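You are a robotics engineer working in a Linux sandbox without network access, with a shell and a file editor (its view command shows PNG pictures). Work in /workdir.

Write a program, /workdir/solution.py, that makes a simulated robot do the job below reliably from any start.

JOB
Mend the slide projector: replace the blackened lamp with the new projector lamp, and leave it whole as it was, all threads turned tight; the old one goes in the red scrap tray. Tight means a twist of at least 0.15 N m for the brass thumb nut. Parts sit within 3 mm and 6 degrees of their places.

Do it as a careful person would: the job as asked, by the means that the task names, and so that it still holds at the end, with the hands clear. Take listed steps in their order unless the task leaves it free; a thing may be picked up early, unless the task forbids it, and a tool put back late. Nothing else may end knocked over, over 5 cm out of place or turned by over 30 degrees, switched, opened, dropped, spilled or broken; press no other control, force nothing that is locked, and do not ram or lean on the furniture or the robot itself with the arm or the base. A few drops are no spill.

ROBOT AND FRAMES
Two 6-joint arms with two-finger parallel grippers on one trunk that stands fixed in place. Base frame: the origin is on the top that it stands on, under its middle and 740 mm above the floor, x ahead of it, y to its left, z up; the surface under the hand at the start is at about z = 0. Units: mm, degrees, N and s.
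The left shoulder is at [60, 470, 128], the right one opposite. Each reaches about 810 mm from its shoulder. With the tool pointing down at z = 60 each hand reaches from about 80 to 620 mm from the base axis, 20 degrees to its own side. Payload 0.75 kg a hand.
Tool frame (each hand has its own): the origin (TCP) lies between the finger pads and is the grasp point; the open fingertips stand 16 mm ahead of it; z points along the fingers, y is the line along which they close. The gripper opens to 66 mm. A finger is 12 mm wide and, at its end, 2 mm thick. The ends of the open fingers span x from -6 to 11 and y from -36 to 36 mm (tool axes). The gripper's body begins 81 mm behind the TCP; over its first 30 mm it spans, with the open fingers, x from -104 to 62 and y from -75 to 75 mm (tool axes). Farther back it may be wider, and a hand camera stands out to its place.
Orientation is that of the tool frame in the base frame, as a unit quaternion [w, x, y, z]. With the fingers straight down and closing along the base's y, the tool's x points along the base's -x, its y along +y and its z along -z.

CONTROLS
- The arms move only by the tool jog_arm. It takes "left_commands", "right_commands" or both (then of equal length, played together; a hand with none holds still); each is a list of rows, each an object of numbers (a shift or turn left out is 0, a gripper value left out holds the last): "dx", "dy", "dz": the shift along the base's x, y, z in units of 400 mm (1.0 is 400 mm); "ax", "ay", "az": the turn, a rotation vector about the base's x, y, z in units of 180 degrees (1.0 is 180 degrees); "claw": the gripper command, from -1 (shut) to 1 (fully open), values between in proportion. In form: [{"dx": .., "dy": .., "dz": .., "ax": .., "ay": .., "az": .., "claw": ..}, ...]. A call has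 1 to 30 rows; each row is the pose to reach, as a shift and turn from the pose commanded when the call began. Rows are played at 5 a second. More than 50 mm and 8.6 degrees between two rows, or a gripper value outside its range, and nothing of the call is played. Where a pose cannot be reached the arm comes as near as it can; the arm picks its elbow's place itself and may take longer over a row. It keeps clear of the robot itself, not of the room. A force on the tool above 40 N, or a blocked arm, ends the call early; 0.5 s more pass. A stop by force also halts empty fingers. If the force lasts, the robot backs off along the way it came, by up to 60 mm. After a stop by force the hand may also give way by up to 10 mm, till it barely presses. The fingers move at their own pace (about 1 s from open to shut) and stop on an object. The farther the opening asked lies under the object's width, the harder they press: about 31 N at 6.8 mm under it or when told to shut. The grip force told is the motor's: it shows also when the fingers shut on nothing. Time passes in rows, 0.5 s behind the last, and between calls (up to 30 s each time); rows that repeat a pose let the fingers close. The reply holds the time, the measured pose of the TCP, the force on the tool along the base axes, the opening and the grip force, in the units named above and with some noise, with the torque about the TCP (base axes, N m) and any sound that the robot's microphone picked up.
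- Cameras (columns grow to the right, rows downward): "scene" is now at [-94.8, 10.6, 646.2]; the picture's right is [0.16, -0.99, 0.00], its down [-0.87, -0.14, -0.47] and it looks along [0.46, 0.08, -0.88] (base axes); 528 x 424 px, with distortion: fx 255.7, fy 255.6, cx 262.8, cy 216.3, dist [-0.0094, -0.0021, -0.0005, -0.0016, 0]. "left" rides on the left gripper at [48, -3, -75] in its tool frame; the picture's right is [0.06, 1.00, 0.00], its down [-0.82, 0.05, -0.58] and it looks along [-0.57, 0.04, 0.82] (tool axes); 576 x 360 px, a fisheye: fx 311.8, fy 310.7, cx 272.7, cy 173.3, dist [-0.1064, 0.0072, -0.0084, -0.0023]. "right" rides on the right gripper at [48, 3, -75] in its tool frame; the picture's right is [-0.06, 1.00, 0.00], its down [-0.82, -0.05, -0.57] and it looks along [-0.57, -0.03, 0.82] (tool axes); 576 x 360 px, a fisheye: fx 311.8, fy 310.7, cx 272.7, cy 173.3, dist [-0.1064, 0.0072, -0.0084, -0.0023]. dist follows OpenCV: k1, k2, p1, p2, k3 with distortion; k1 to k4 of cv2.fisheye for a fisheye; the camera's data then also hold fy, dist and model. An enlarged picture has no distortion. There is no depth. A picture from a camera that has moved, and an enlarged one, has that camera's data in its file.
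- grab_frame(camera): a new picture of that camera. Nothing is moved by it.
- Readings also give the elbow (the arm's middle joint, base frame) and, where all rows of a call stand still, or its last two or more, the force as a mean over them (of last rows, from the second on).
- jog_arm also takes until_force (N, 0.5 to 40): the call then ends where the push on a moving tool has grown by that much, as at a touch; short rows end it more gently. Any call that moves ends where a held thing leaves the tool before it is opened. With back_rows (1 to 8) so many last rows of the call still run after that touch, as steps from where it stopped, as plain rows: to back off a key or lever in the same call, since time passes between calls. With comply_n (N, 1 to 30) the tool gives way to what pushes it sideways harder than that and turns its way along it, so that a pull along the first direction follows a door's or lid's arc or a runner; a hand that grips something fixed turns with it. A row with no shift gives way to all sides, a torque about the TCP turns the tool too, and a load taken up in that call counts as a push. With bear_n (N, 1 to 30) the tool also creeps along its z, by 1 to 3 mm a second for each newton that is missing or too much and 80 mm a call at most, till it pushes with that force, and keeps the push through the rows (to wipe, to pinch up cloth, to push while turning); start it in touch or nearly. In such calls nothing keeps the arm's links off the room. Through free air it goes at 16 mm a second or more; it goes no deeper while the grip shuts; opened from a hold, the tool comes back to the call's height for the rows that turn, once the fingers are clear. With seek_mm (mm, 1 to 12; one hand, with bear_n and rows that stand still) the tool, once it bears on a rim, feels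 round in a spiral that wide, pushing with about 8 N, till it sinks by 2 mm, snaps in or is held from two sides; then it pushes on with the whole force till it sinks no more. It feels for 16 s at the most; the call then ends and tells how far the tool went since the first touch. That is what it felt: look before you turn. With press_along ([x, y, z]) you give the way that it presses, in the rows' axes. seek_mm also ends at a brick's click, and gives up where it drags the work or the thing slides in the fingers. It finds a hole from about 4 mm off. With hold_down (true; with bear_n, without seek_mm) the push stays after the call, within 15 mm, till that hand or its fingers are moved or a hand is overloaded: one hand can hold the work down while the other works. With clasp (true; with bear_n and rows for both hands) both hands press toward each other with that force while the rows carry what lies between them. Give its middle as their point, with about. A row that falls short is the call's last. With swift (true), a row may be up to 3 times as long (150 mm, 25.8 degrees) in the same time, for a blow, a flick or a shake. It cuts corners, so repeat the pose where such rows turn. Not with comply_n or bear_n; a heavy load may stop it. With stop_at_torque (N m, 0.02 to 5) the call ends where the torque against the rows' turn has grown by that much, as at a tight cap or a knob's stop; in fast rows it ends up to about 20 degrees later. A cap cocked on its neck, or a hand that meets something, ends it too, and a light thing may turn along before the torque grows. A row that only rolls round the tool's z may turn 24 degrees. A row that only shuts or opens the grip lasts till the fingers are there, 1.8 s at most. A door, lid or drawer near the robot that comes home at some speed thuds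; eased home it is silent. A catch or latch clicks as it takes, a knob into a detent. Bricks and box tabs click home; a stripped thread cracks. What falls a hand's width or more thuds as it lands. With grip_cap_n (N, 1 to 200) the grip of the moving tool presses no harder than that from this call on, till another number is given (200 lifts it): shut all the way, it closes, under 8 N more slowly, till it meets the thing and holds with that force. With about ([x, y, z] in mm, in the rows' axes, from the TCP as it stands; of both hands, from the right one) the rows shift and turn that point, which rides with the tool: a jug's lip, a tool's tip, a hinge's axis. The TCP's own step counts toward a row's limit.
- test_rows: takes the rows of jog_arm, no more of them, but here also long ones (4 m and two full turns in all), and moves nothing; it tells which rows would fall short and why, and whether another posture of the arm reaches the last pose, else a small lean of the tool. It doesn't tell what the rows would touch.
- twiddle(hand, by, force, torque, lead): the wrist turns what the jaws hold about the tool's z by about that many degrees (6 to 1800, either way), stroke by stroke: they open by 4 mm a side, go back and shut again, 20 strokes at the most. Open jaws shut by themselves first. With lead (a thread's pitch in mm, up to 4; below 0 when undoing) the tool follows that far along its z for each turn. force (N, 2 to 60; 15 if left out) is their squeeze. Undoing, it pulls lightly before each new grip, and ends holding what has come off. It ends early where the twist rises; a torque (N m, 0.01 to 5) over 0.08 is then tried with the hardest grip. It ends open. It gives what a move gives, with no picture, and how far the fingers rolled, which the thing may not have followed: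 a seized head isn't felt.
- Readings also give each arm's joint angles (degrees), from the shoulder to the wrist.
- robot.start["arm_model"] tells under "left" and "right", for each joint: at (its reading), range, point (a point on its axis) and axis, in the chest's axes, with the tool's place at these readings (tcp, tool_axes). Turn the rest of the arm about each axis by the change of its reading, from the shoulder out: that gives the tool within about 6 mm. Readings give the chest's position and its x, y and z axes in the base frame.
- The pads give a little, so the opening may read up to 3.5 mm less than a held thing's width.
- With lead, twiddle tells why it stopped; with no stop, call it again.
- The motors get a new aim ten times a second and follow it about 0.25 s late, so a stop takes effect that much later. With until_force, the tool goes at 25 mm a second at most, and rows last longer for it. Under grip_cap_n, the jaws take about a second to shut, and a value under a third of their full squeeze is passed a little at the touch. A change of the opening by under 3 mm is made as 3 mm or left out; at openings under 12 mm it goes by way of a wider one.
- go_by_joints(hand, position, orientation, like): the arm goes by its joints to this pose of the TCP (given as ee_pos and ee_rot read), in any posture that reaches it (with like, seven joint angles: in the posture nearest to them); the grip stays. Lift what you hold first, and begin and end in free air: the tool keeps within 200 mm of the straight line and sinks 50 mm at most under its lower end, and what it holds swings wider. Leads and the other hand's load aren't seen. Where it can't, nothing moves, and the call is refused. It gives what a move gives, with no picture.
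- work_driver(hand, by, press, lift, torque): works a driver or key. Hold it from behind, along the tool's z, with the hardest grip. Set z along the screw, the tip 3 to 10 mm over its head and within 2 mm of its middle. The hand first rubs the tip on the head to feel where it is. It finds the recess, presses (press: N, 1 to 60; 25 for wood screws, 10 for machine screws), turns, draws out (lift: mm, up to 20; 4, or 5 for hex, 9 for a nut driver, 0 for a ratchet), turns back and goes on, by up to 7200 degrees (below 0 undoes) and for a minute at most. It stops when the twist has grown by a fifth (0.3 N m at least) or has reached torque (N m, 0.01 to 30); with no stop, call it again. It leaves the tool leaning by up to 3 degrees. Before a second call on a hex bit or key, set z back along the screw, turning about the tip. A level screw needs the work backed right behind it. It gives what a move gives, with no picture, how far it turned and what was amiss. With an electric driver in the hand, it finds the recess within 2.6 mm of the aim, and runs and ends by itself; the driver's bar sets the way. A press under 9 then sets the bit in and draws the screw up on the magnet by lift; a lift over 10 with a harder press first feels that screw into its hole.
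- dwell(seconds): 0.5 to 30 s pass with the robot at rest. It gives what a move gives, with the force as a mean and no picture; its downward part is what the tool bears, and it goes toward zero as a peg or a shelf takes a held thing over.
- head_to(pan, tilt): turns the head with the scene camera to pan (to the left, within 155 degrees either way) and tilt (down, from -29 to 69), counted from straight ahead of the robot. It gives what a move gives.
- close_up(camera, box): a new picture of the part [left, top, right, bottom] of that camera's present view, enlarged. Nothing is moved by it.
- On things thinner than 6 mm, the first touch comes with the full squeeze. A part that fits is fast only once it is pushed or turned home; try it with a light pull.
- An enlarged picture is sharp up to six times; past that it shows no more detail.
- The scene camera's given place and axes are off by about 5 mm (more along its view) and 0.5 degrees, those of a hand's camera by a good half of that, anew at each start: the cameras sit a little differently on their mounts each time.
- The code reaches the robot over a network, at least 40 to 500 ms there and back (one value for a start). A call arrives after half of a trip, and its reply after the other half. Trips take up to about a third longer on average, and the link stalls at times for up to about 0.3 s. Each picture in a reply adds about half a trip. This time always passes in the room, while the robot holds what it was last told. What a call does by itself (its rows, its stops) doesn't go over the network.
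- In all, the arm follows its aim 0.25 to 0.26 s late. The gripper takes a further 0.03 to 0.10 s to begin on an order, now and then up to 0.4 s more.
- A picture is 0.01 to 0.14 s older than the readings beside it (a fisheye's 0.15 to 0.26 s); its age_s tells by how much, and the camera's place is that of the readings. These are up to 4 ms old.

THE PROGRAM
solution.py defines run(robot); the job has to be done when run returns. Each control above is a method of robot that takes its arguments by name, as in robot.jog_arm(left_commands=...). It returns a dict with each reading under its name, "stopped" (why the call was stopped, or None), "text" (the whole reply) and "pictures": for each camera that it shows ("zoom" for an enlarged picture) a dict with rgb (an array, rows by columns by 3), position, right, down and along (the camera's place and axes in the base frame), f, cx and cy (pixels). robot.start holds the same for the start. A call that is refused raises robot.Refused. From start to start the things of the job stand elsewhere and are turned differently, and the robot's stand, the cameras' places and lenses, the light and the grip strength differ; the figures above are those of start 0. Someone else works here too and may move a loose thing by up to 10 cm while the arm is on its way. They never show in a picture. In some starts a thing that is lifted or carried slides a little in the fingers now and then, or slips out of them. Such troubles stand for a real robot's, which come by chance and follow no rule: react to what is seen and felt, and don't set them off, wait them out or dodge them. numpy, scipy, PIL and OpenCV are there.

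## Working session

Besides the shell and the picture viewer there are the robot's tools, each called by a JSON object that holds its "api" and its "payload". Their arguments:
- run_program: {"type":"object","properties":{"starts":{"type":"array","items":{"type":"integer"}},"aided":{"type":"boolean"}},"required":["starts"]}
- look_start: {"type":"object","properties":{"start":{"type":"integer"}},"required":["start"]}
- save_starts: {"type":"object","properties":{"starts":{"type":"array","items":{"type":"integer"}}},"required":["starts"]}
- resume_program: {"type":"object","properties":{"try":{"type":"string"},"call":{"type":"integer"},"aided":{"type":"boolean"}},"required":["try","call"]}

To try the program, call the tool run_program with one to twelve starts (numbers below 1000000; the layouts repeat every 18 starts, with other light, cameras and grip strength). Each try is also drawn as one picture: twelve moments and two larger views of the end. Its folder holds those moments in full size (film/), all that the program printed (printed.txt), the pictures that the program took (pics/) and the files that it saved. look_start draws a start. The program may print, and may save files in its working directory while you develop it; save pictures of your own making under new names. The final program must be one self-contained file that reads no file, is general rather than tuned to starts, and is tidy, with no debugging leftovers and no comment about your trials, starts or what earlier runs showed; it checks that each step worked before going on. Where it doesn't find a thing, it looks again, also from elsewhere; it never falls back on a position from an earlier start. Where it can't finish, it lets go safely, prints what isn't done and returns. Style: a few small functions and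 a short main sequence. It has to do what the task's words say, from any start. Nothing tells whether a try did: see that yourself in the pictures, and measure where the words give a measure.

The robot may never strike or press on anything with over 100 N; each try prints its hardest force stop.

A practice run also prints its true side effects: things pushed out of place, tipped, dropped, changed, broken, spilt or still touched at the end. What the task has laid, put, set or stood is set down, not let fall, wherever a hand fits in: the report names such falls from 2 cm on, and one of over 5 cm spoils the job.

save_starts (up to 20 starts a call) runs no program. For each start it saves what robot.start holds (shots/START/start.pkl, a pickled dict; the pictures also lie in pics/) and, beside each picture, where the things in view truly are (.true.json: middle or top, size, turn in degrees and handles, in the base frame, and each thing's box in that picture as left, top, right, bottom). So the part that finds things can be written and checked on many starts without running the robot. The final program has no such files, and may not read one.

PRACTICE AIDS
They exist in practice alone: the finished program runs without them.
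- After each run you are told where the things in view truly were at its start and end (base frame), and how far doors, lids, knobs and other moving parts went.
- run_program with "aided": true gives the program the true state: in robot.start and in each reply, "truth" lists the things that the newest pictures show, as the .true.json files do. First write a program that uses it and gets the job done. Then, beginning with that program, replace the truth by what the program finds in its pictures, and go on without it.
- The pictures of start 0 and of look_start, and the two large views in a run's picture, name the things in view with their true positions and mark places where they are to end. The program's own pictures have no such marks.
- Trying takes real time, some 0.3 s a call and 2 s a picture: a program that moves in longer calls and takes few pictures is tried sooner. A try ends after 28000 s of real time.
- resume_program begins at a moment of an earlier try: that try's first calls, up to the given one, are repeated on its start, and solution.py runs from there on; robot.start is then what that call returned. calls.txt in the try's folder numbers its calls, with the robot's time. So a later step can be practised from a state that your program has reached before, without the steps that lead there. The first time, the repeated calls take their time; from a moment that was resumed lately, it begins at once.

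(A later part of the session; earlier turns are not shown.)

```bash
cd /workdir; ls runs/002_start0 runs/002_start0/*/; head -c 2500 runs/002_start0/printed.txt; cat > mont.py <<'E'
import sys
from PIL import Image
def mont(out,files,cols=3,scale=1):
    ims=[Image.open(f).convert('RGB') for f in files]
    if scale!=1: ims=[i.resize((int(i.width*scale),int(i.height*scale)),Image.LANCZOS) for i in ims]
    w=max(i.width for i in ims);h=max(i.height for i in ims)
    W=Image.new('RGB',(w*cols,h*((len(ims)+cols-1)//cols)))
    for k,i in enumerate(ims): W.paste(i,(w*(k%cols),h*(k//cols)))
    W.save(out)
if __name__=='__main__':
    mont(sys.argv[1],sys.argv[4:],int(sys.argv[2]),float(sys.argv[3]))
E
R=runs/002_start0; python3 mont.py pics/a.png 2 1.5 $R/l[1-4].png; python3 mont.py pics/b.png 2 1.5 $R/p[12].png $R/b1.png
```

```text
runs/002_start0:
b1.png
calls.txt
film
film.png
l1.png
l2.png
l3.png
l4.png
p1.png
p2.png
pics
printed.txt
solution.py

runs/002_start0/film/:
00_0s.png
01_0s.png
02_0s.png
03_0s.png
04_0s.png
05_0s.png
06_4s.png
07_4s.png
08_4s.png
09_4s.png
10_4s.png
11_4s.png

runs/002_start0/pics/:
000_left.json
000_left.png
000_right.json
000_right.png
000_scene.json
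000_scene.png
001_zoom.json
001_zoom.png
002_zoom.json
002_zoom.png
003_zoom.json
003_zoom.png
004_zoom.json
004_zoom.png
005_zoom.json
005_zoom.png
006_zoom.json
006_zoom.png
007_zoom.json
007_zoom.png
[{'name': 'slide projector', 'centre': [149.0, 99.0, 87.0], 'size': [250.0, 150.0, 174.0], 'yaw': -87.0, 'tilt': 0, 'foot_top_z': [0.0, 174.0]}, {'name': 'lamp hood', 'centre': [146.0, 164.0, 107.0], 'size': [94.0, 106.0, 145.0], 'yaw': -87.0, 'tilt': 0, 'foot_top_z': [34.0, 179.0]}, {'name': 'new projector lamp', 'centre': [234.0, -230.0, 24.0], 'size': [32.0, 32.0, 87.0], 'yaw': -48.0, 'tilt': 90, 'foot_top_z': [7.0, 41.0]}, {'name': 'brass thumb nut', 'centre': [108.0, 163.0, 178.0], 'size': [24.0, 24.0, 32.0], 'yaw': -87.0, 'tilt': 0, 'foot_top_z': [162.0, 194.0]}, {'name': 'brass thumb nut', 'centre': [184.0, 166.0, 178.0], 'size': [24.0, 24.0, 32.0], 'yaw': -87.0, 'tilt': 0, 'foot_top_z': [162.0, 194.0]}, {'name': 'scrap', 'top': [260.0, 330.0, 4.0], 'size': [124.0, 94.0], 'yaw': -104.0}, {'name': 'projector leaflet', 'centre': [563.0, 394.0, 133.0], 'size': [420.0, 193.0, 265.0], 'yaw': -96.0, 'tilt': 0, 'foot_top_z': [0.0, 265.0]}, {'name': 'red scrap tray', 'centre': [260.0, 330.0, 15.0], 'size': [130.0, 100.0, 30.0], 'yaw': -104.0, 'tilt': 0, 'foot_top_z': [0.0, 30.0]}, {'name': 'spare lamp parts board', 'centre': [268.0, -240.0, 11.0], 'size': [110.0, 90.0, 21.0], 'yaw': -69.0, 'tilt': 0, 'foot_top_z': [0.0, 21.0]}]
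l1 {'position': array([-94.8,  10.6, 646.2]), 'right': array([ 0.1599, -0.9871,  0.    ]), 'down': array([-0.8711, -0.1411, -0.4705]), 'along': array([ 0.4644,  0.0752, -0.8824]), 'f': 1523.3, 'cx': 998.3, 'cy': 1148.6, 'age_s': 0.02, 'rgb': (425, 528, 3)}
5.96 times; it has an f, cx and cy of its own
l2 {'position': array([-94.8,  10.6, 646.2]), 'right': array([ 0.1599, -0.9871,  0.    ]), 'down': array([-0.8711, -0.1411, -0.4705]), 'along': array([ 0.4644,  0.0752, -0.8824]), 'f': 1534.3, 'cx': 611.1, 'cy': 1093.3, 'age_s': 0.026, 'rgb': (425, 528, 3)}
6.00 times; it has an f, cx and cy of its own
l3 {'position': array([-94.8,  10.6, 646.2]), 'right': array([ 0.1599, -0.9871,  0.    ]), 'down': array([-0.8711, -0.1411, -0.4705]), 'along': array([ 0.4644,  0.0752, -0.8824]), 'f': 1657.2, 'cx': 1061.1, 'cy': 854.8, 'age_s': 0.029, 'rgb': (425, 528, 3)}
6.48 times; it has an f, cx and cy of its own
l4 {'position': array([-94.8,  10.6, 646.2]), 'right': array([ 0.1599, -0.9871,  0.    ]), 'down': array([-0.8711, -0.1411, -0.4705]), 'along': array([ 0.4644,  0.0752, -0.8824]), 'f': 1547.2, 'cx': 613.5, 'cy': 765.7, 'age_s': 0.045, 'rgb': (425, 528, 3)}
6.05 times; it has an f, cx and cy of its own
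p1 {'position': array([-94.8,  10.6, 64
```

View /workdir/pics/a.png

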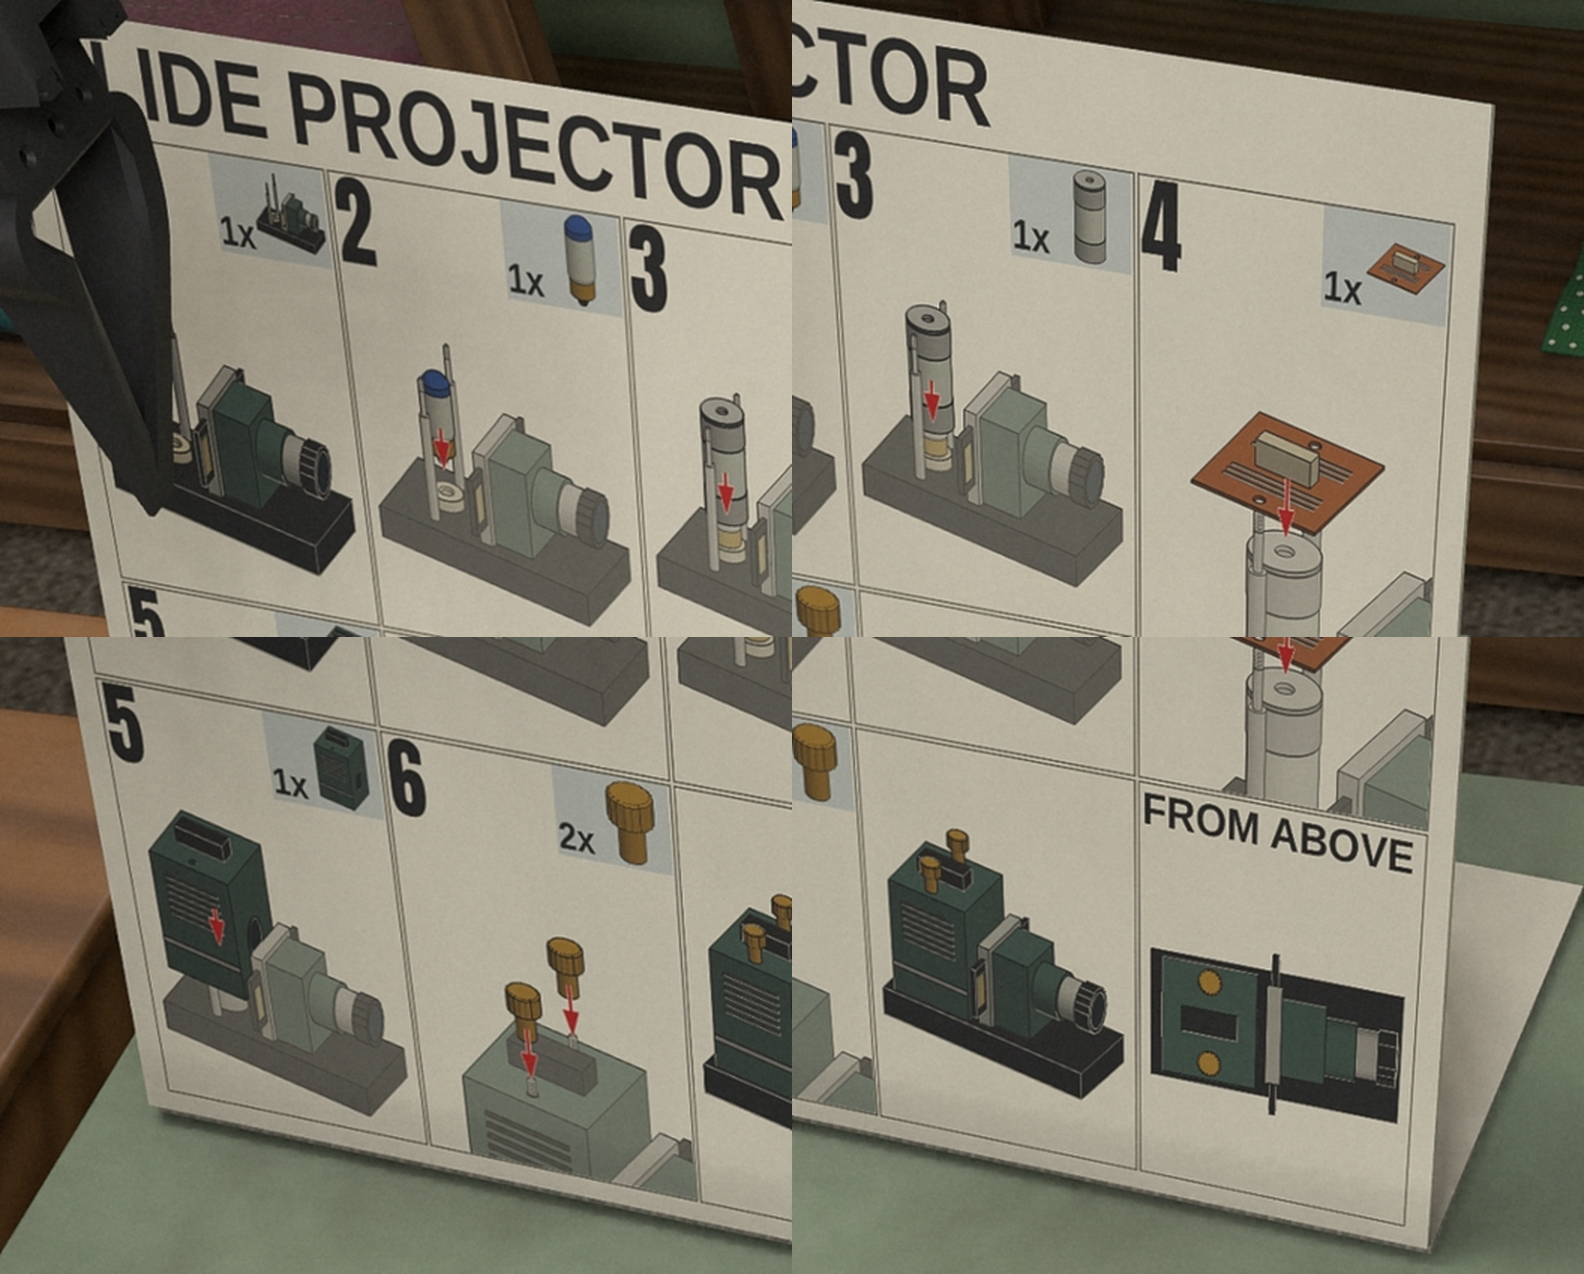

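View /workdir/pics/b.png

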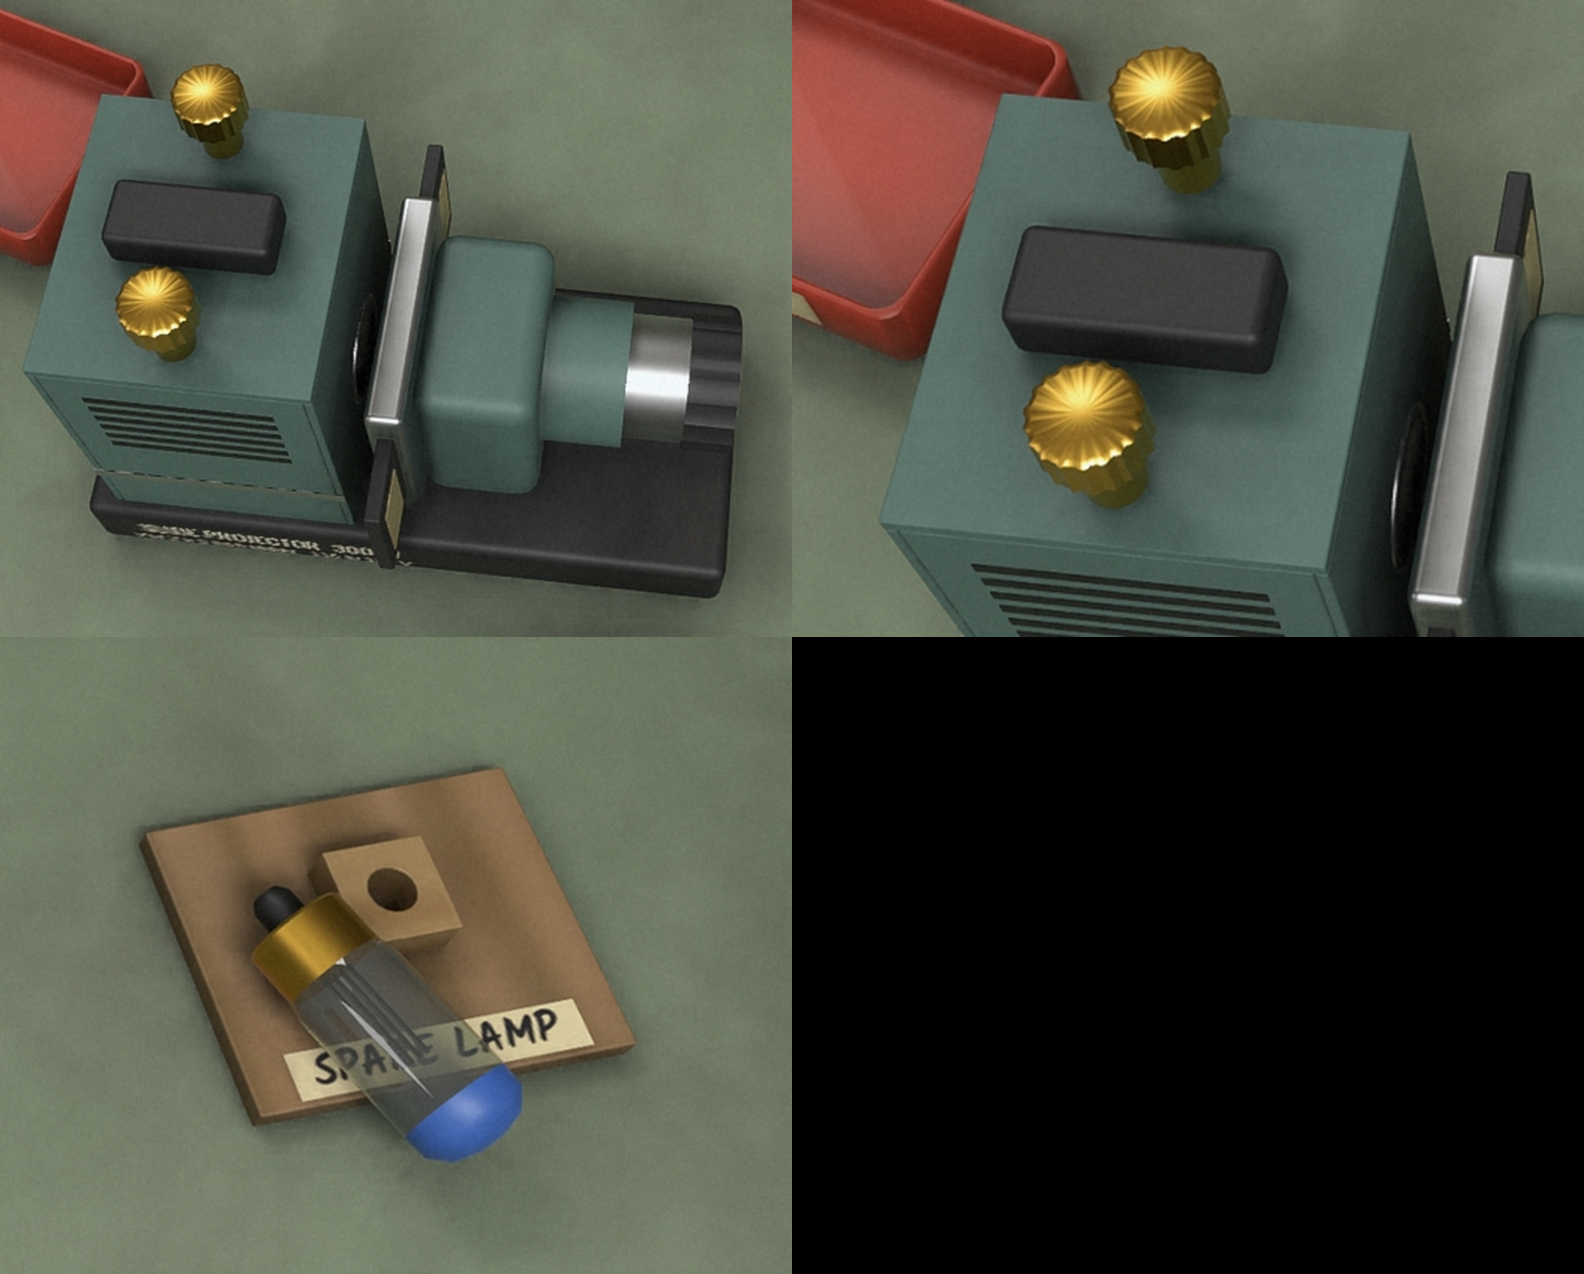

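```bash
cd /workdir
cat > solution.py <<'E'
import numpy as np, time, pickle
from scipy.spatial.transform import Rotation as Rot
def Rq(q): return Rot.from_quat([q[1],q[2],q[3],q[0]]).as_matrix()
def down(yaw): return Rot.from_euler('z',yaw,degrees=True).as_matrix()@np.diag([-1.,1,-1])
def run(robot):
    st={'r':robot.start}
    side='left'
    log=[]
    def pose(): r=st['r']; return np.array(r[side+'_ee_pos']),Rq(r[side+'_ee_rot'])
    def jog(d,rv=(0,0,0),n=None,hold=0,**k):
        d=np.array(d,float);rv=np.array(rv,float)
        n=n or int(max(1,np.ceil(np.linalg.norm(d)/30),np.ceil(np.linalg.norm(rv)/7)))
        rows=[dict(zip(('dx','dy','dz','ax','ay','az'),map(float,np.r_[d/400,rv/180]*min(1,(i+1)/n)))) for i in range(n+hold)]
        p0,R0=pose()
        r=st['r']=robot.jog_arm(**{side+'_commands':rows},**k)
        p,R=pose()
        print('cmd',d.round(1),rv.round(1),'moved',(p-p0).round(1),Rot.from_matrix(R@R0.T).as_rotvec(degrees=True).round(2),'F',r[side+'_force'],'t',r['time_s'],list(r['pictures']),r['stopped'])
        return r
    def go(p,R,**k):
        p0,R0=pose()
        return jog(np.array(p)-p0,Rot.from_matrix(R@R0.T).as_rotvec(degrees=True),**k)
    r=go([146,164,300],down(-87))
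    print(r['text'])
    for i in range(3): go([146,164,300],down(-87))
    r=robot.grab_frame(camera='left'); print(r['text'],r.keys())
    robot.grab_frame(camera='scene')
    for ax in range(3):
        for s in (1,1,1,1,1,1,-1,-1,-1,-1,-1,-1,-1,-1,-1,-1,-1,-1,1,1,1,1,1,1):
            d=np.zeros(3);d[ax]=s
            jog(d)
    r=robot.dwell(seconds=2); print(r['text'])
    go([146,164,230],down(-87))
    robot.grab_frame(camera='left')
    robot.close_up(camera='left',box=[150,20,430,200])
    robot.grab_frame(camera='scene')
E
```

```text
(no output)
```

{"api": "run_program", "payload": {"starts": [0], "aided": true}}

```text
start 0: the program ran to its end; ended at 88 s after 83 calls; force stops 0; side effects: none; picture: runs/003_start0/film.png
truly, at the start (base frame, mm): slide projector middle [149.0, 99.0, 87.0], turned -87.0 degrees; lamp hood middle [146.0, 164.0, 107.0], turned -87.0 degrees; new projector lamp middle [234.0, -230.0, 24.0], turned -48.0 degrees; brass thumb nut middle [108.0, 163.0, 178.0], turned -87.0 degrees; brass thumb nut middle [184.0, 166.0, 178.0], turned -87.0 degrees; scrap top [260.0, 330.0, 4.0], turned -104.0 degrees; projector leaflet middle [563.0, 394.0, 133.0], turned -96.0 degrees; red scrap tray middle [260.0, 330.0, 15.0], turned -104.0 degrees; spare lamp parts board middle [268.0, -240.0, 11.0], turned -69.0 degrees
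truly, at the end (base frame, mm): slide projector middle [149.0, 99.0, 87.0], turned -87.0 degrees; lamp hood middle [146.0, 164.0, 107.0], turned -87.0 degrees; new projector lamp middle [234.0, -230.0, 24.0], turned -48.0 degrees; brass thumb nut middle [108.0, 163.0, 178.0], turned -87.0 degrees; brass thumb nut middle [184.0, 166.0, 178.0], turned -87.0 degrees; scrap top [260.0, 330.0, 4.0], turned -104.0 degrees; red scrap tray middle [260.0, 330.0, 15.0], turned -104.0 degrees; spare lamp parts board middle [268.0, -240.0, 11.0], turned -69.0 degrees
0. -1.] [0. 0. 0.] moved [ 0.2 -0.8  0. ] [-0.32 -0.17 -0.  ] F [1.0, -3.8, 2.6] t 66.4 [] None
cmd [ 0.  0. -1.] [0. 0. 0.] moved [ 0.   0.1 -0.1] [0. 0. 0.] F [0.8, -3.5, 2.1] t 67.4 [] None
cmd [ 0.  0. -1.] [0. 0. 0.] moved [-0.1 -0.5 -0.7] [0. 0. 0.] F [1.6, -4.9, 2.4] t 68.5 [] None
cmd [ 0.  0. -1.] [0. 0. 0.] moved [ 0.1 -0.1 -1.9] [0. 0. 0.] F [0.7, -4.6, 3.7] t 69.5 [] None
cmd [ 0.  0. -1.] [0. 0. 0.] moved [ 0.   0.1 -0.1] [0. 0. 0.] F [1.8, -4.9, 4.1] t 70.5 [] None
cmd [ 0.  0. -1.] [0. 0. 0.] moved [ 0.1 -0.1 -2.3] [0.16 0.17 0.  ] F [1.4, -6.1, 4.4] t 71.6 [] None
cmd [ 0.  0. -1.] [0. 0. 0.] moved [ 0.  -0.1 -0.3] [0. 0. 0.] F [2.5, -6.0, 3.4] t 72.6 [] None
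cmd [ 0.  0. -1.] [0. 0. 0.] moved [-0.1 -0.2 -1.2] [-0.16 -0.   -0.  ] F [0.1, -5.1, 3.9] t 73.6 [] None
cmd [ 0.  0. -1.] [0. 0. 0.] moved [ 0.3  0.6 -1.4] [0.16 0.   0.  ] F [2.1, -5.5, 3.8] t 74.7 [] None
cmd [ 0.  0. -1.] [0. 0. 0.] moved [ 0.1 -0.2 -0.1] [-0.16 -0.   -0.  ] F [1.6, -4.5, 3.7] t 75.7 [] None
cmd [0. 0. 1.] [0. 0. 0.] moved [-0.1  0.1 -0.1] [0.16 0.   0.  ] F [2.4, -4.6, 3.5] t 76.7 [] None
cmd [0. 0. 1.] [0. 0. 0.] moved [0.  0.1 0. ] [0. 0. 0.] F [1.2, -2.7, 1.6] t 77.7 [] None
cmd [0. 0. 1.] [0. 0. 0.] moved [-0.5  0.4  0.1] [0.16 0.   0.  ] F [1.4, -2.0, -0.4] t 78.8 [] None
cmd [0. 0. 1.] [0. 0. 0.] moved [-0.1  0.8  0.2] [0.24 0.09 0.  ] F [0.0, 0.1, -1.5] t 79.8 [] None
cmd [0. 0. 1.] [0. 0. 0.] moved [-0.2  0.8  0.2] [0. 0. 0.] F [-0.1, 0.3, -3.9] t 80.8 [] None
cmd [0. 0. 1.] [0. 0. 0.] moved [-0.2  0.1  1. ] [0. 0. 0.] F [-0.9, 2.0, -3.4] t 81.9 [] None
time_s: 84.7
left_ee_pos: [145.9, 164.4, 298.0]
left_ee_rot: [-0.004, 0.693, 0.721, 0.004]
left_force: [0.2, 1.9, -3.4]
left_mean force: [-0.72, 1.89, -3.69]
left_ft_torque: [-0.04, 0.02, 0.03]
left_gripper_width: 66.0
left_finger_force: 0.1
left_joint angles: [74.4, -6.1, 0.0, 83.6, -0.2, 103.2, -13.4]
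left_elbow: [66.9, 444.1, 433.1]
right_ee_pos: [300.4, -469.8, 324.6]
right_ee_rot: [-0.006, -0.003, 1.0, 0.001]
right_force: [0.1, 1.0, -0.2]
right_mean force: [0.11, 0.25, 0.01]
right_ft_torque: [0.01, -0.01, -0.03]
right_gripper_width: 66.0
right_finger_force: 0.0
right_joint angles: [0.0, -19.2, 0.0, 91.1, 0.1, 108.9, -0.4]
right_elbow: [17.9, -470.1, 431.1]
chest position: [-0.2, -0.1, 128.1]
chest axes: [[1.0, 0.0, 0.0], [0.0, 1.0, 0.0], [0.0, 0.0, 1.0]]
head pan, tilt: [9.2, 61.9]
cmd [  0.2   0.1 -67.1] [-0.6 -0.   0.7] moved [  0.3  -1.2 -63.5] [-0.81 -0.18  0.24] F [1.8, -5.1, 2.1] t 86.2 [] None
```

```bash
cd /workdir; R=runs/003_start0; head -80 $R/printed.txt | cut -c1-150 | grep -v right_; head -5 $R/calls.txt | cut -c1-300; ls $R/pics; python3 mont.py pics/a.png 3 1 $(ls $R/pics/*.png | tail -5)
```

```text
cmd [-218.9 -266.7  -18.5] [ -1.   -0.8 -87. ] moved [-219.9 -266.2  -21.2] [ -1.08  -0.33 -86.27] F [-1.9, 4.4, -3.8] t 3.3 [] None
time_s: 3.3
left_ee_pos: [145.0, 164.5, 297.3]
left_ee_rot: [-0.004, 0.684, 0.73, -0.001]
left_force: [-1.9, 4.4, -3.8]
left_ft_torque: [0.02, -0.01, 0.05]
left_gripper_width: 66.0
left_finger_force: 0.1
left_joint angles: [74.2, -6.6, 0.0, 84.2, 0.4, 102.6, -12.1]
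left_elbow: [67.2, 446.0, 433.0]
left joints allow a turn about the tool's z of: [160.0, -180.0]
chest position: [-0.2, -0.1, 128.1]
chest axes: [[1.0, 0.0, 0.0], [0.0, 1.0, 0.0], [0.0, 0.0, 1.0]]
head pan, tilt: [9.2, 61.9]
cmd [ 1.  -0.5  2.7] [-0.2 -0.4 -0.7] moved [ 1.2 -1.   2.8] [-0.32 -0.33 -0.65] F [-1.3, 5.3, -4.2] t 4.3 [] None
cmd [-0.2  0.5 -0.1] [ 0.1 -0.1 -0.1] moved [0.  0.1 0.3] [-0.    0.   -0.08] F [0.1, 2.3, -3.2] t 5.3 [] None
cmd [-0.2  0.4 -0.4] [ 0.1 -0.1  0. ] moved [0.3 0.1 0.1] [ 0.09 -0.4  -0.41] F [-0.4, 2.6, -1.9] t 6.4 [] None
taken dict_keys(['stopped', 'text', 'taken', 'truth', 'pictures'])
cmd [1. 0. 0.] [0. 0. 0.] moved [ 0.1 -0.1  0.3] [-0.16 -0.   -0.32] F [-0.9, 1.7, -0.4] t 8.4 [] None
cmd [1. 0. 0.] [0. 0. 0.] moved [-0.1  0.3  0. ] [0.16 0.17 0.  ] F [-0.4, 1.7, -1.4] t 9.5 [] None
cmd [1. 0. 0.] [0. 0. 0.] moved [0.5 0.1 0.1] [0. 0. 0.] F [-0.3, 0.8, -1.5] t 10.5 [] None
cmd [1. 0. 0.] [0. 0. 0.] moved [ 0.6  0.2 -0.2] [0. 0. 0.] F [-0.6, 1.2, -0.9] t 11.5 [] None
cmd [1. 0. 0.] [0. 0. 0.] moved [1.3 0.2 0.1] [0. 0. 0.] F [-1.9, 3.4, -3.1] t 12.6 [] None
cmd [1. 0. 0.] [0. 0. 0.] moved [0.4 0.1 0.1] [0. 0. 0.] F [-2.2, 2.7, -3.4] t 13.6 [] None
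cmd [-1.  0.  0.] [0. 0. 0.] moved [ 0.  -0.1  0.1] [0. 0. 0.] F [-1.4, 3.0, -2.6] t 14.6 [] None
cmd [-1.  0.  0.] [0. 0. 0.] moved [0.1 0.1 0.1] [0. 0. 0.] F [-0.7, 3.0, -2.2] t 15.6 [] None
cmd [-1.  0.  0.] [0. 0. 0.] moved [0.  0.  0.1] [0. 0. 0.] F [-0.1, 2.9, -2.3] t 16.7 [] None
cmd [-1.  0.  0.] [0. 0. 0.] moved [ 0.  -0.1  0.1] [0. 0. 0.] F [-0.3, 1.9, -1.7] t 17.7 [] None
cmd [-1.  0.  0.] [0. 0. 0.] moved [-0.9 -0.2  0. ] [0. 0. 0.] F [0.4, 0.3, -0.9] t 18.8 [] None
cmd [-1.  0.  0.] [0. 0. 0.] moved [-0.8 -0.2  0.3] [0. 0. 0.] F [0.9, 0.3, 0.0] t 19.8 [] None
cmd [-1.  0.  0.] [0. 0. 0.] moved [-0.1  0.   0. ] [0. 0. 0.] F [1.2, 0.6, -0.7] t 20.8 [] None
cmd [-1.  0.  0.] [0. 0. 0.] moved [-1.3 -0.5 -0.2] [0. 0. 0.] F [0.3, 0.2, -0.3] t 21.9 [] None
cmd [-1.  0.  0.] [0. 0. 0.] moved [-1.  -0.3  0. ] [-0.    0.    0.16] F [1.6, -1.5, 3.7] t 22.9 [] None
cmd [-1.  0.  0.] [0. 0. 0.] moved [-0.6 -0.2 -0.1] [0. 0. 0.] F [1.0, -1.2, -0.2] t 24.0 [] None
cmd [-1.  0.  0.] [0. 0. 0.] moved [-0.9 -0.1  0.1] [0. 0. 0.] F [1.3, -2.0, 0.9] t 25.2 [] None
cmd [-1.  0.  0.] [0. 0. 0.] moved [-1.1 -0.1 -0.2] [0. 0. 0.] F [0.5, -0.5, 0.2] t 26.2 [] None
cmd [1. 0. 0.] [0. 0. 0.] moved [0. 0. 0.] [0. 0. 0.] F [1.6, -3.0, 1.9] t 27.2 [] None
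cmd [1. 0. 0.] [0. 0. 0.] moved [-0.1  0.1 -0.1] [0. 0. 0.] F [1.8, -3.4, 1.9] t 28.3 [] None
cmd [1. 0. 0.] [0. 0. 0.] moved [0.  0.1 0. ] [0. 0. 0.] F [1.9, -1.0, 0.5] t 29.3 [] None
cmd [1. 0. 0.] [0. 0. 0.] moved [0. 0. 0.] [ 0.   -0.   -0.16] F [-1.6, 1.1, -1.6] t 30.3 [] None
cmd [1. 0. 0.] [0. 0. 0.] moved [0.5 0.1 0.1] [0. 0. 0.] F [-0.9, 0.7, -1.2] t 31.3 [] None
cmd [1. 0. 0.] [0. 0. 0.] moved [0.4 0.2 0.2] [0. 0. 0.] F [-0.8, 0.3, -1.6] t 32.4 [] None
cmd [0. 1. 0.] [0. 0. 0.] moved [1.  0.2 0.2] [0. 0. 0.] F [-0.5, -0.2, 0.0] t 33.4 [] None
cmd [0. 1. 0.] [0. 0. 0.] moved [ 0.   0.1 -0.1] [0. 0. 0.] F [-0.4, -3.4, 2.1] t 34.5 [] None
cmd [0. 1. 0.] [0. 0. 0.] moved [ 0.7  0.  -0.2] [0. 0. 0.] F [0.1, -5.7, 3.8] t 35.5 [] None
cmd [0. 1. 0.] [0. 0. 0.] moved [ 0.1  0.2 -0.2] [0. 0. 0.] F [0.7, -4.8, 3.5] t 36.5 [] None
cmd [0. 1. 0.] [0. 0. 0.] moved [-0.3  1.2 -0.1] [ 0.08 -0.08  0.  ] F [0.8, -5.1, 3.6] t 37.5 [] None
cmd [0. 1. 0.] [0. 0. 0.] moved [0.8 0.9 0.5] [-0.08  0.08 -0.  ] F [1.4, -5.6, 3.6] t 38.6 [] None
cmd [ 0. -1.  0.] [0. 0. 0.] moved [0.  0.1 0. ] [0. 0. 0.] F [-0.1, -4.0, 1.6] t 39.6 [] None
cmd [ 0. -1.  0.] [0. 0. 0.] moved [ 0.   0.1 -0.1] [0. 0. 0.] F [-0.1, -3.3, 2.0] t 40.6 [] None
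cmd [ 0. -1.  0.] [0. 0. 0.] moved [0.  0.1 0. ] [0. 0. 0.] F [0.1, -1.2, -0.3] t 41.6 [] None
cmd [ 0. -1.  0.] [0. 0. 0.] moved [ 0.1 -0.2  0. ] [0. 0. 0.] F [-1.0, 0.0, -0.1] t 42.7 [] None
cmd [ 0. -1.  0.] [0. 0. 0.] moved [0.  0.1 0.1] [0. 0. 0.] F [0.0, 3.5, -2.5] t 43.7 [] None
cmd [ 0. -1.  0.] [0. 0. 0.] moved [ 0.  -0.3 -0.1] [0. 0. 0.] F [-0.8, 4.0, -3.6] t 44.7 [] None
cmd [ 0. -1.  0.] [0. 0. 0.] moved [ 0.2 -1.2 -0.5] [ 0.24 -0.08  0.  ] F [-1.1, 4.8, -3.8] t 45.7 [] None
cmd [ 0. -1.  0.] [0. 0. 0.] moved [ 0.5 -0.8  0.1] [0. 0. 0.] F [-1.5, 5.4, -5.1] t 46.8 [] None
cmd [ 0. -1.  0.] [0. 0. 0.] moved [ 0.3 -1.   0.4] [0. 0. 0.] F [-1.4, 4.6, -4.2] t 47.8 [] None
cmd [ 0. -1.  0.] [0. 0. 0.] moved [ 0.  -0.6 -0.7] [0.08 0.08 0.  ] F [-0.4, 6.0, -3.4] t 48.8 [] None
cmd [ 0. -1.  0.] [0. 0. 0.] moved [ 0.1 -0.9  0.2] [-0.08  0.08  0.  ] F [-0.4, 5.8, -5.0] t 49.9 [] None
cmd [ 0. -1.  0.] [0. 0. 0.] moved [ 0.  -1.1 -0.3] [0. 0. 0.] F [-0.3, 5.7, -3.9] t 50.9 [] None
cmd [0. 1. 0.] [0. 0. 0.] moved [ 0.1 -0.3  0.3] [-0.16 -0.17 -0.  ] F [-1.3, 5.6, -4.1] t 51.9 [] None
cmd [0. 1. 0.] [0. 0. 0.] moved [-0.1  0.   0.1] [0.16 0.   0.  ] F [-1.0, 0.9, -2.2] t 52.9 [] None
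cmd [0. 1. 0.] [0. 0. 0.] moved [0.  0.  0.1] [0. 0. 0.] F [0.8, -0.9, -0.7] t 54.0 [] None
cmd [0. 1. 0.] [0. 0. 0.] moved [-0.1  0.   0. ] [-0.16 -0.   -0.  ] F [1.1, -2.6, 0.6] t 55.0 [] None
cmd [0. 1. 0.] [0. 0. 0.] moved [ 0.   0.2 -0.5] [0.16 0.17 0.  ] F [0.9, -5.1, 3.6] t 56.0 [] None
cmd [0. 1. 0.] [0. 0. 0.] moved [-0.1  0.1 -0.1] [0. 0. 0.] F [0.7, -5.2, 3.5] t 57.1 [] None
cmd [0. 0. 1.] [0. 0. 0.] moved [-0.2  1.   0.9] [-0.16 -0.17 -0.  ] F [1.0, -5.7, 3.0] t 58.1 [] None
cmd [0. 0. 1.] [0. 0. 0.] moved [-0.2  0.8 -0.1] [0.24 0.09 0.  ] F [0.0, -3.0, 2.2] t 59.2 [] None
cmd [0. 0. 1.] [0. 0. 0.] moved [-0.2  0.7  0. ] [0.16 0.   0.  ] F [0.1, -1.3, -0.8] t 60.2 [] None
cmd [0. 0. 1.] [0. 0. 0.] moved [-0.1  0.9  0.3] [0.16 0.17 0.  ] F [-0.1, 1.2, -3.3] t 61.3 [] None
cmd [0. 0. 1.] [0. 0. 0.] moved [-0.3  0.1  1.7] [0. 0. 0.] F [-0.6, 2.2, -4.4] t 62.3 [] None
cmd [0. 0. 1.] [0. 0. 0.] moved [0.  0.2 0.4] [0. 0. 0.] F [-0.8, 1.5, -3.8] t 63.3 [] None
1 3.3 s jog_arm
2 4.3 s jog_arm
3 5.3 s jog_arm
4 6.4 s jog_arm
5 6.7 s grab_frame
000_left.json
000_left.png
000_right.json
000_right.png
000_scene.json
000_scene.png
006_left.json
006_left.png
007_scene.json
007_scene.png
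097_left.json
097_left.png
098_zoom.json
098_zoom.png
099_scene.json
099_scene.png
```

View /workdir/pics/a.png

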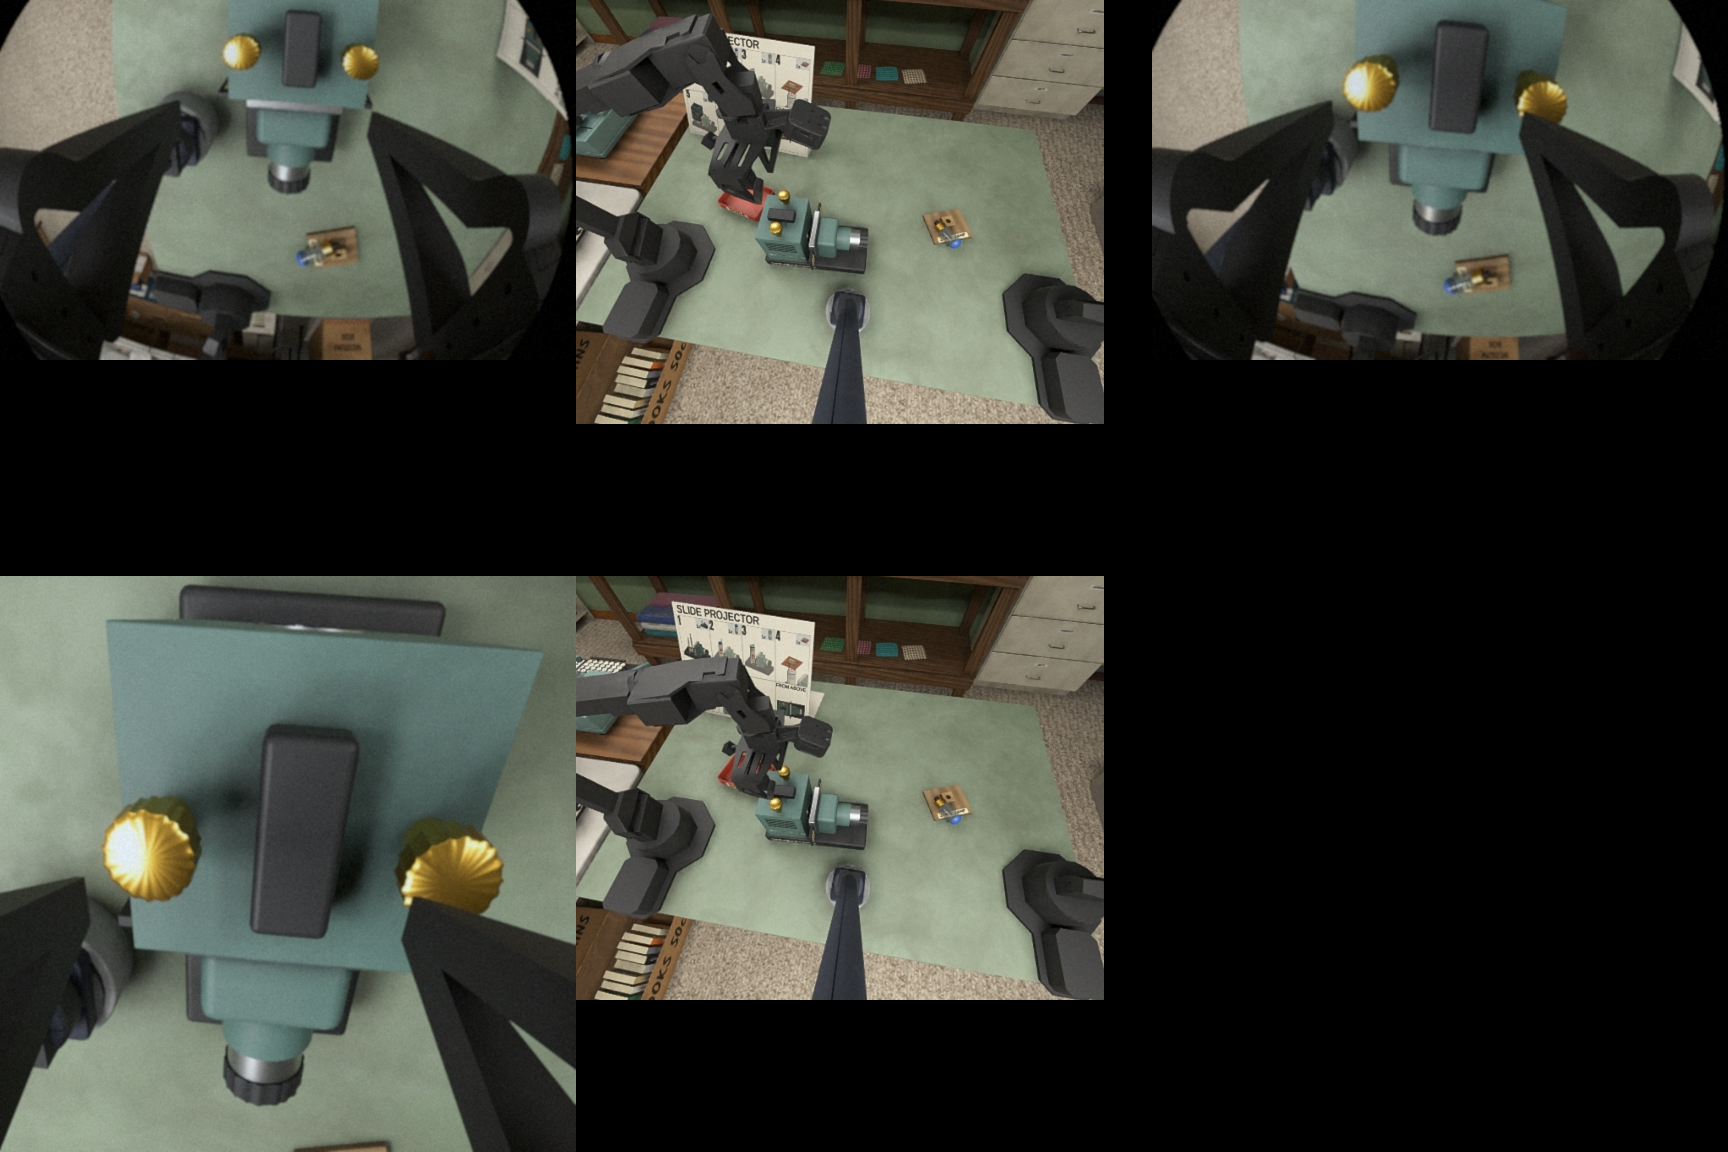

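```bash
mkdir -p /workdir/src; cd /workdir; cat runs/003_start0/pics/09[78]*.json; echo; cat > src/a_geom.py <<'E'
import numpy as np
import cv2
from scipy.spatial import ConvexHull
from scipy.spatial.transform import Rotation

UP = np.array([0., 0., 1.])


# ---------------------------------------------------------------- poses (4 x 4, mm and degrees)

def pose(p=(0, 0, 0), R=None):
    T = np.eye(4)
    T[:3, 3] = p
    if R is not None:
        T[:3, :3] = R
    return T


def rot(v):
    return Rotation.from_rotvec(np.asarray(v, float), degrees=True).as_matrix()


def rotvec(R):
    return Rotation.from_matrix(R[:3, :3]).as_rotvec(degrees=True)


def flat(x, y, z=0., yaw=0.):
    return pose((x, y, z), rot((0, 0, yaw)))


def inv(T):
    return pose(-T[:3, :3].T @ T[:3, 3], T[:3, :3].T)


def apply(T, pts):
    return np.asarray(pts, float) @ T[:3, :3].T + T[:3, 3]


def nudge(v):
    return pose(v[:3], rot(v[3:]))


def gap(A, B):
    """Shift and turn, along the base axes, that take pose A to pose B."""
    return np.r_[B[:3, 3] - A[:3, 3], rotvec(B[:3, :3] @ A[:3, :3].T)]


def moved(T, v):
    return pose(T[:3, 3] + v[:3], rot(v[3:]) @ T[:3, :3])


def yaw_of(T):
    return np.degrees(np.arctan2(T[1, 0], T[0, 0]))


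def wrap(a, period=360.):
    return (a + period / 2) % period - period / 2


def unit(v):
    v = np.asarray(v, float)
    return v / np.maximum(np.linalg.norm(v, axis=-1, keepdims=True), 1e-9)


def norm(v):
    return float(np.linalg.norm(v))


# ---------------------------------------------------------------- pictures

class View:
    """A picture with its lens; T is the camera's pose as the robot reads it."""

    def __init__(self, pic):
        self.rgb = np.asarray(pic['rgb'])
        self.h, self.w = self.rgb.shape[:2]
        axes = np.column_stack([pic['right'], pic['down'], pic['along']])
        self.T = pose(pic['position'], Rotation.from_matrix(axes).as_matrix())
        self.f = np.array([pic['f'], pic.get('fy', pic['f'])])
        self.c = np.array([pic['cx'], pic['cy']])
        self.dist = pic.get('dist')
        self.fisheye = pic.get('model') == 'fisheye'

    def pixels(self, q):
        """Pixels of points given in the camera's frame."""
        q = np.asarray(q, float)
        k = self.dist
        if self.fisheye:
            r = np.maximum(np.hypot(q[..., 0], q[..., 1]), 1e-9)
            a = np.arctan2(r, q[..., 2])
            b = np.minimum(a, 1.15) ** 2
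            xy = q[..., :2] * (a * (1 + b * (k[0] + b * (k[1] + b * (k[2] + b * k[3])))) / r)[..., None]
        else:
            xy = q[..., :2] / np.maximum(q[..., 2:], 1.)
            if k is not None:
                x, y = xy[..., 0], xy[..., 1]
                b = np.minimum(x * x + y * y, 3.)
                s = 1 + b * (k[0] + b * (k[1] + b * k[4]))
                xy = np.stack([x * s + 2 * k[2] * x * y + k[3] * (b + 2 * x * x),
                               y * s + k[2] * (b + 2 * y * y) + 2 * k[3] * x * y], -1)
        return xy * self.f + self.c

    def rays(self, uv):
        """Unit rays, in the camera's frame, through these pixels."""
        want = (np.asarray(uv, float) - self.c) / self.f
        xy = want.copy()
        for _ in range(12):
            if self.fisheye:
                a = np.maximum(np.linalg.norm(xy, axis=-1, keepdims=True), 1e-9)
                q = np.concatenate([xy / a * np.sin(a), np.cos(a)], -1)
            else:
                q = unit(np.concatenate([xy, np.ones_like(xy[..., :1])], -1))
            xy = xy + want - (self.pixels(q * 1000) - self.c) / self.f
        return q

    def inside(self, uv, margin=0):
        return ((uv[..., 0] >= margin) & (uv[..., 0] <= self.w - 1 - margin) &
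                (uv[..., 1] >= margin) & (uv[..., 1] <= self.h - 1 - margin))
E
cat > dev.py <<'E'
import json,pickle,glob,os,sys
import numpy as np, cv2
from PIL import Image
from src.a_geom import *
def loadpic(path):
    path=path.replace('.png','')
    d=json.load(open(path+'.json')); d['rgb']=np.array(Image.open(path+'.png').convert('RGB'))
    return View(d)
def crop(path,box,scale,out,grid=20):
    im=np.array(Image.open(path).convert('RGB'))
    l,t,r,b=box
    c=cv2.resize(im[t:b,l:r],None,fx=scale,fy=scale,interpolation=cv2.INTER_CUBIC)
    if grid:
      for x in range((l//grid+1)*grid,r,grid):
        X=int((x-l+.5)*scale); cv2.line(c,(X,0),(X,8),(255,255,0),1); cv2.putText(c,str(x),(X-10,20),0,.35,(255,255,0))
      for y in range((t//grid+1)*grid,b,grid):
        Y=int((y-t+.5)*scale); cv2.line(c,(0,Y),(8,Y),(255,255,0),1); cv2.putText(c,str(y),(10,Y+4),0,.35,(255,255,0))
    Image.fromarray(c).save(out)
E
python3 -c "
from dev import *
from scipy.optimize import least_squares
v=loadpic('runs/003_start0/pics/098_zoom')
P=flat(146,164.5,0,-87.3)
pts=np.array([[-45,-53,162],[-45,53,162],[45,-53,162],[0,-38,194],[0,38,194]])
uv=np.array([[107,44],[543,77],[134,372],[149,278],[452,301]])
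print(v.pixels(apply(inv(v.T)@P,pts)))
f=lambda x:(v.pixels(apply(inv(moved(v.T,x))@P,pts))-uv).ravel()
r=least_squares(f,np.zeros(6));print(r.x,r.fun)
Tc=moved(v.T,r.x)
tool=pose([146.2,163.2,234.5],Rotation.from_quat([0.693,0.721,0.004,-0.004]).as_matrix())
print(gap(tool,Tc@inv(v.T)@tool))
"

```

```text
{"position": [140.7, 210.4, 310.4], "right": [0.9944, 0.1051, 0.0025], "down": [0.0842, -0.8102, 0.5801], "along": [0.0629, -0.5767, -0.8146], "f": 311.8, "cx": 272.7, "cy": 173.3, "fy": 310.7, "dist": [-0.1064, 0.0072, -0.0084, -0.0023], "model": "fisheye", "age_s": 0.162}{"position": [140.7, 210.4, 310.2], "right": [0.9944, 0.1052, 0.0025], "down": [0.0843, -0.81, 0.5803], "along": [0.0631, -0.5769, -0.8144], "f": 500.2, "cx": 242.6, "cy": 426.4, "age_s": 0.187}
[[ 32.47887376  60.66962321]
 [468.09663987  91.71745396]
 [ 81.00206585 384.94762276]
 [ 85.21078172 294.95849011]
 [397.72716213 312.11896933]]
[-4.90898649 -1.45646783  3.26320271 -1.16335457  4.23303849 -0.09464074] [-1.19032534  3.11339181 -1.31358075  0.50177391 -1.10860181 -5.04869395
 -1.79195636 -1.1821411   5.03237156  1.05934374]
[-10.5550469   -2.99079764   4.03975002  -1.16335457   4.23303849
  -0.09464074]
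```

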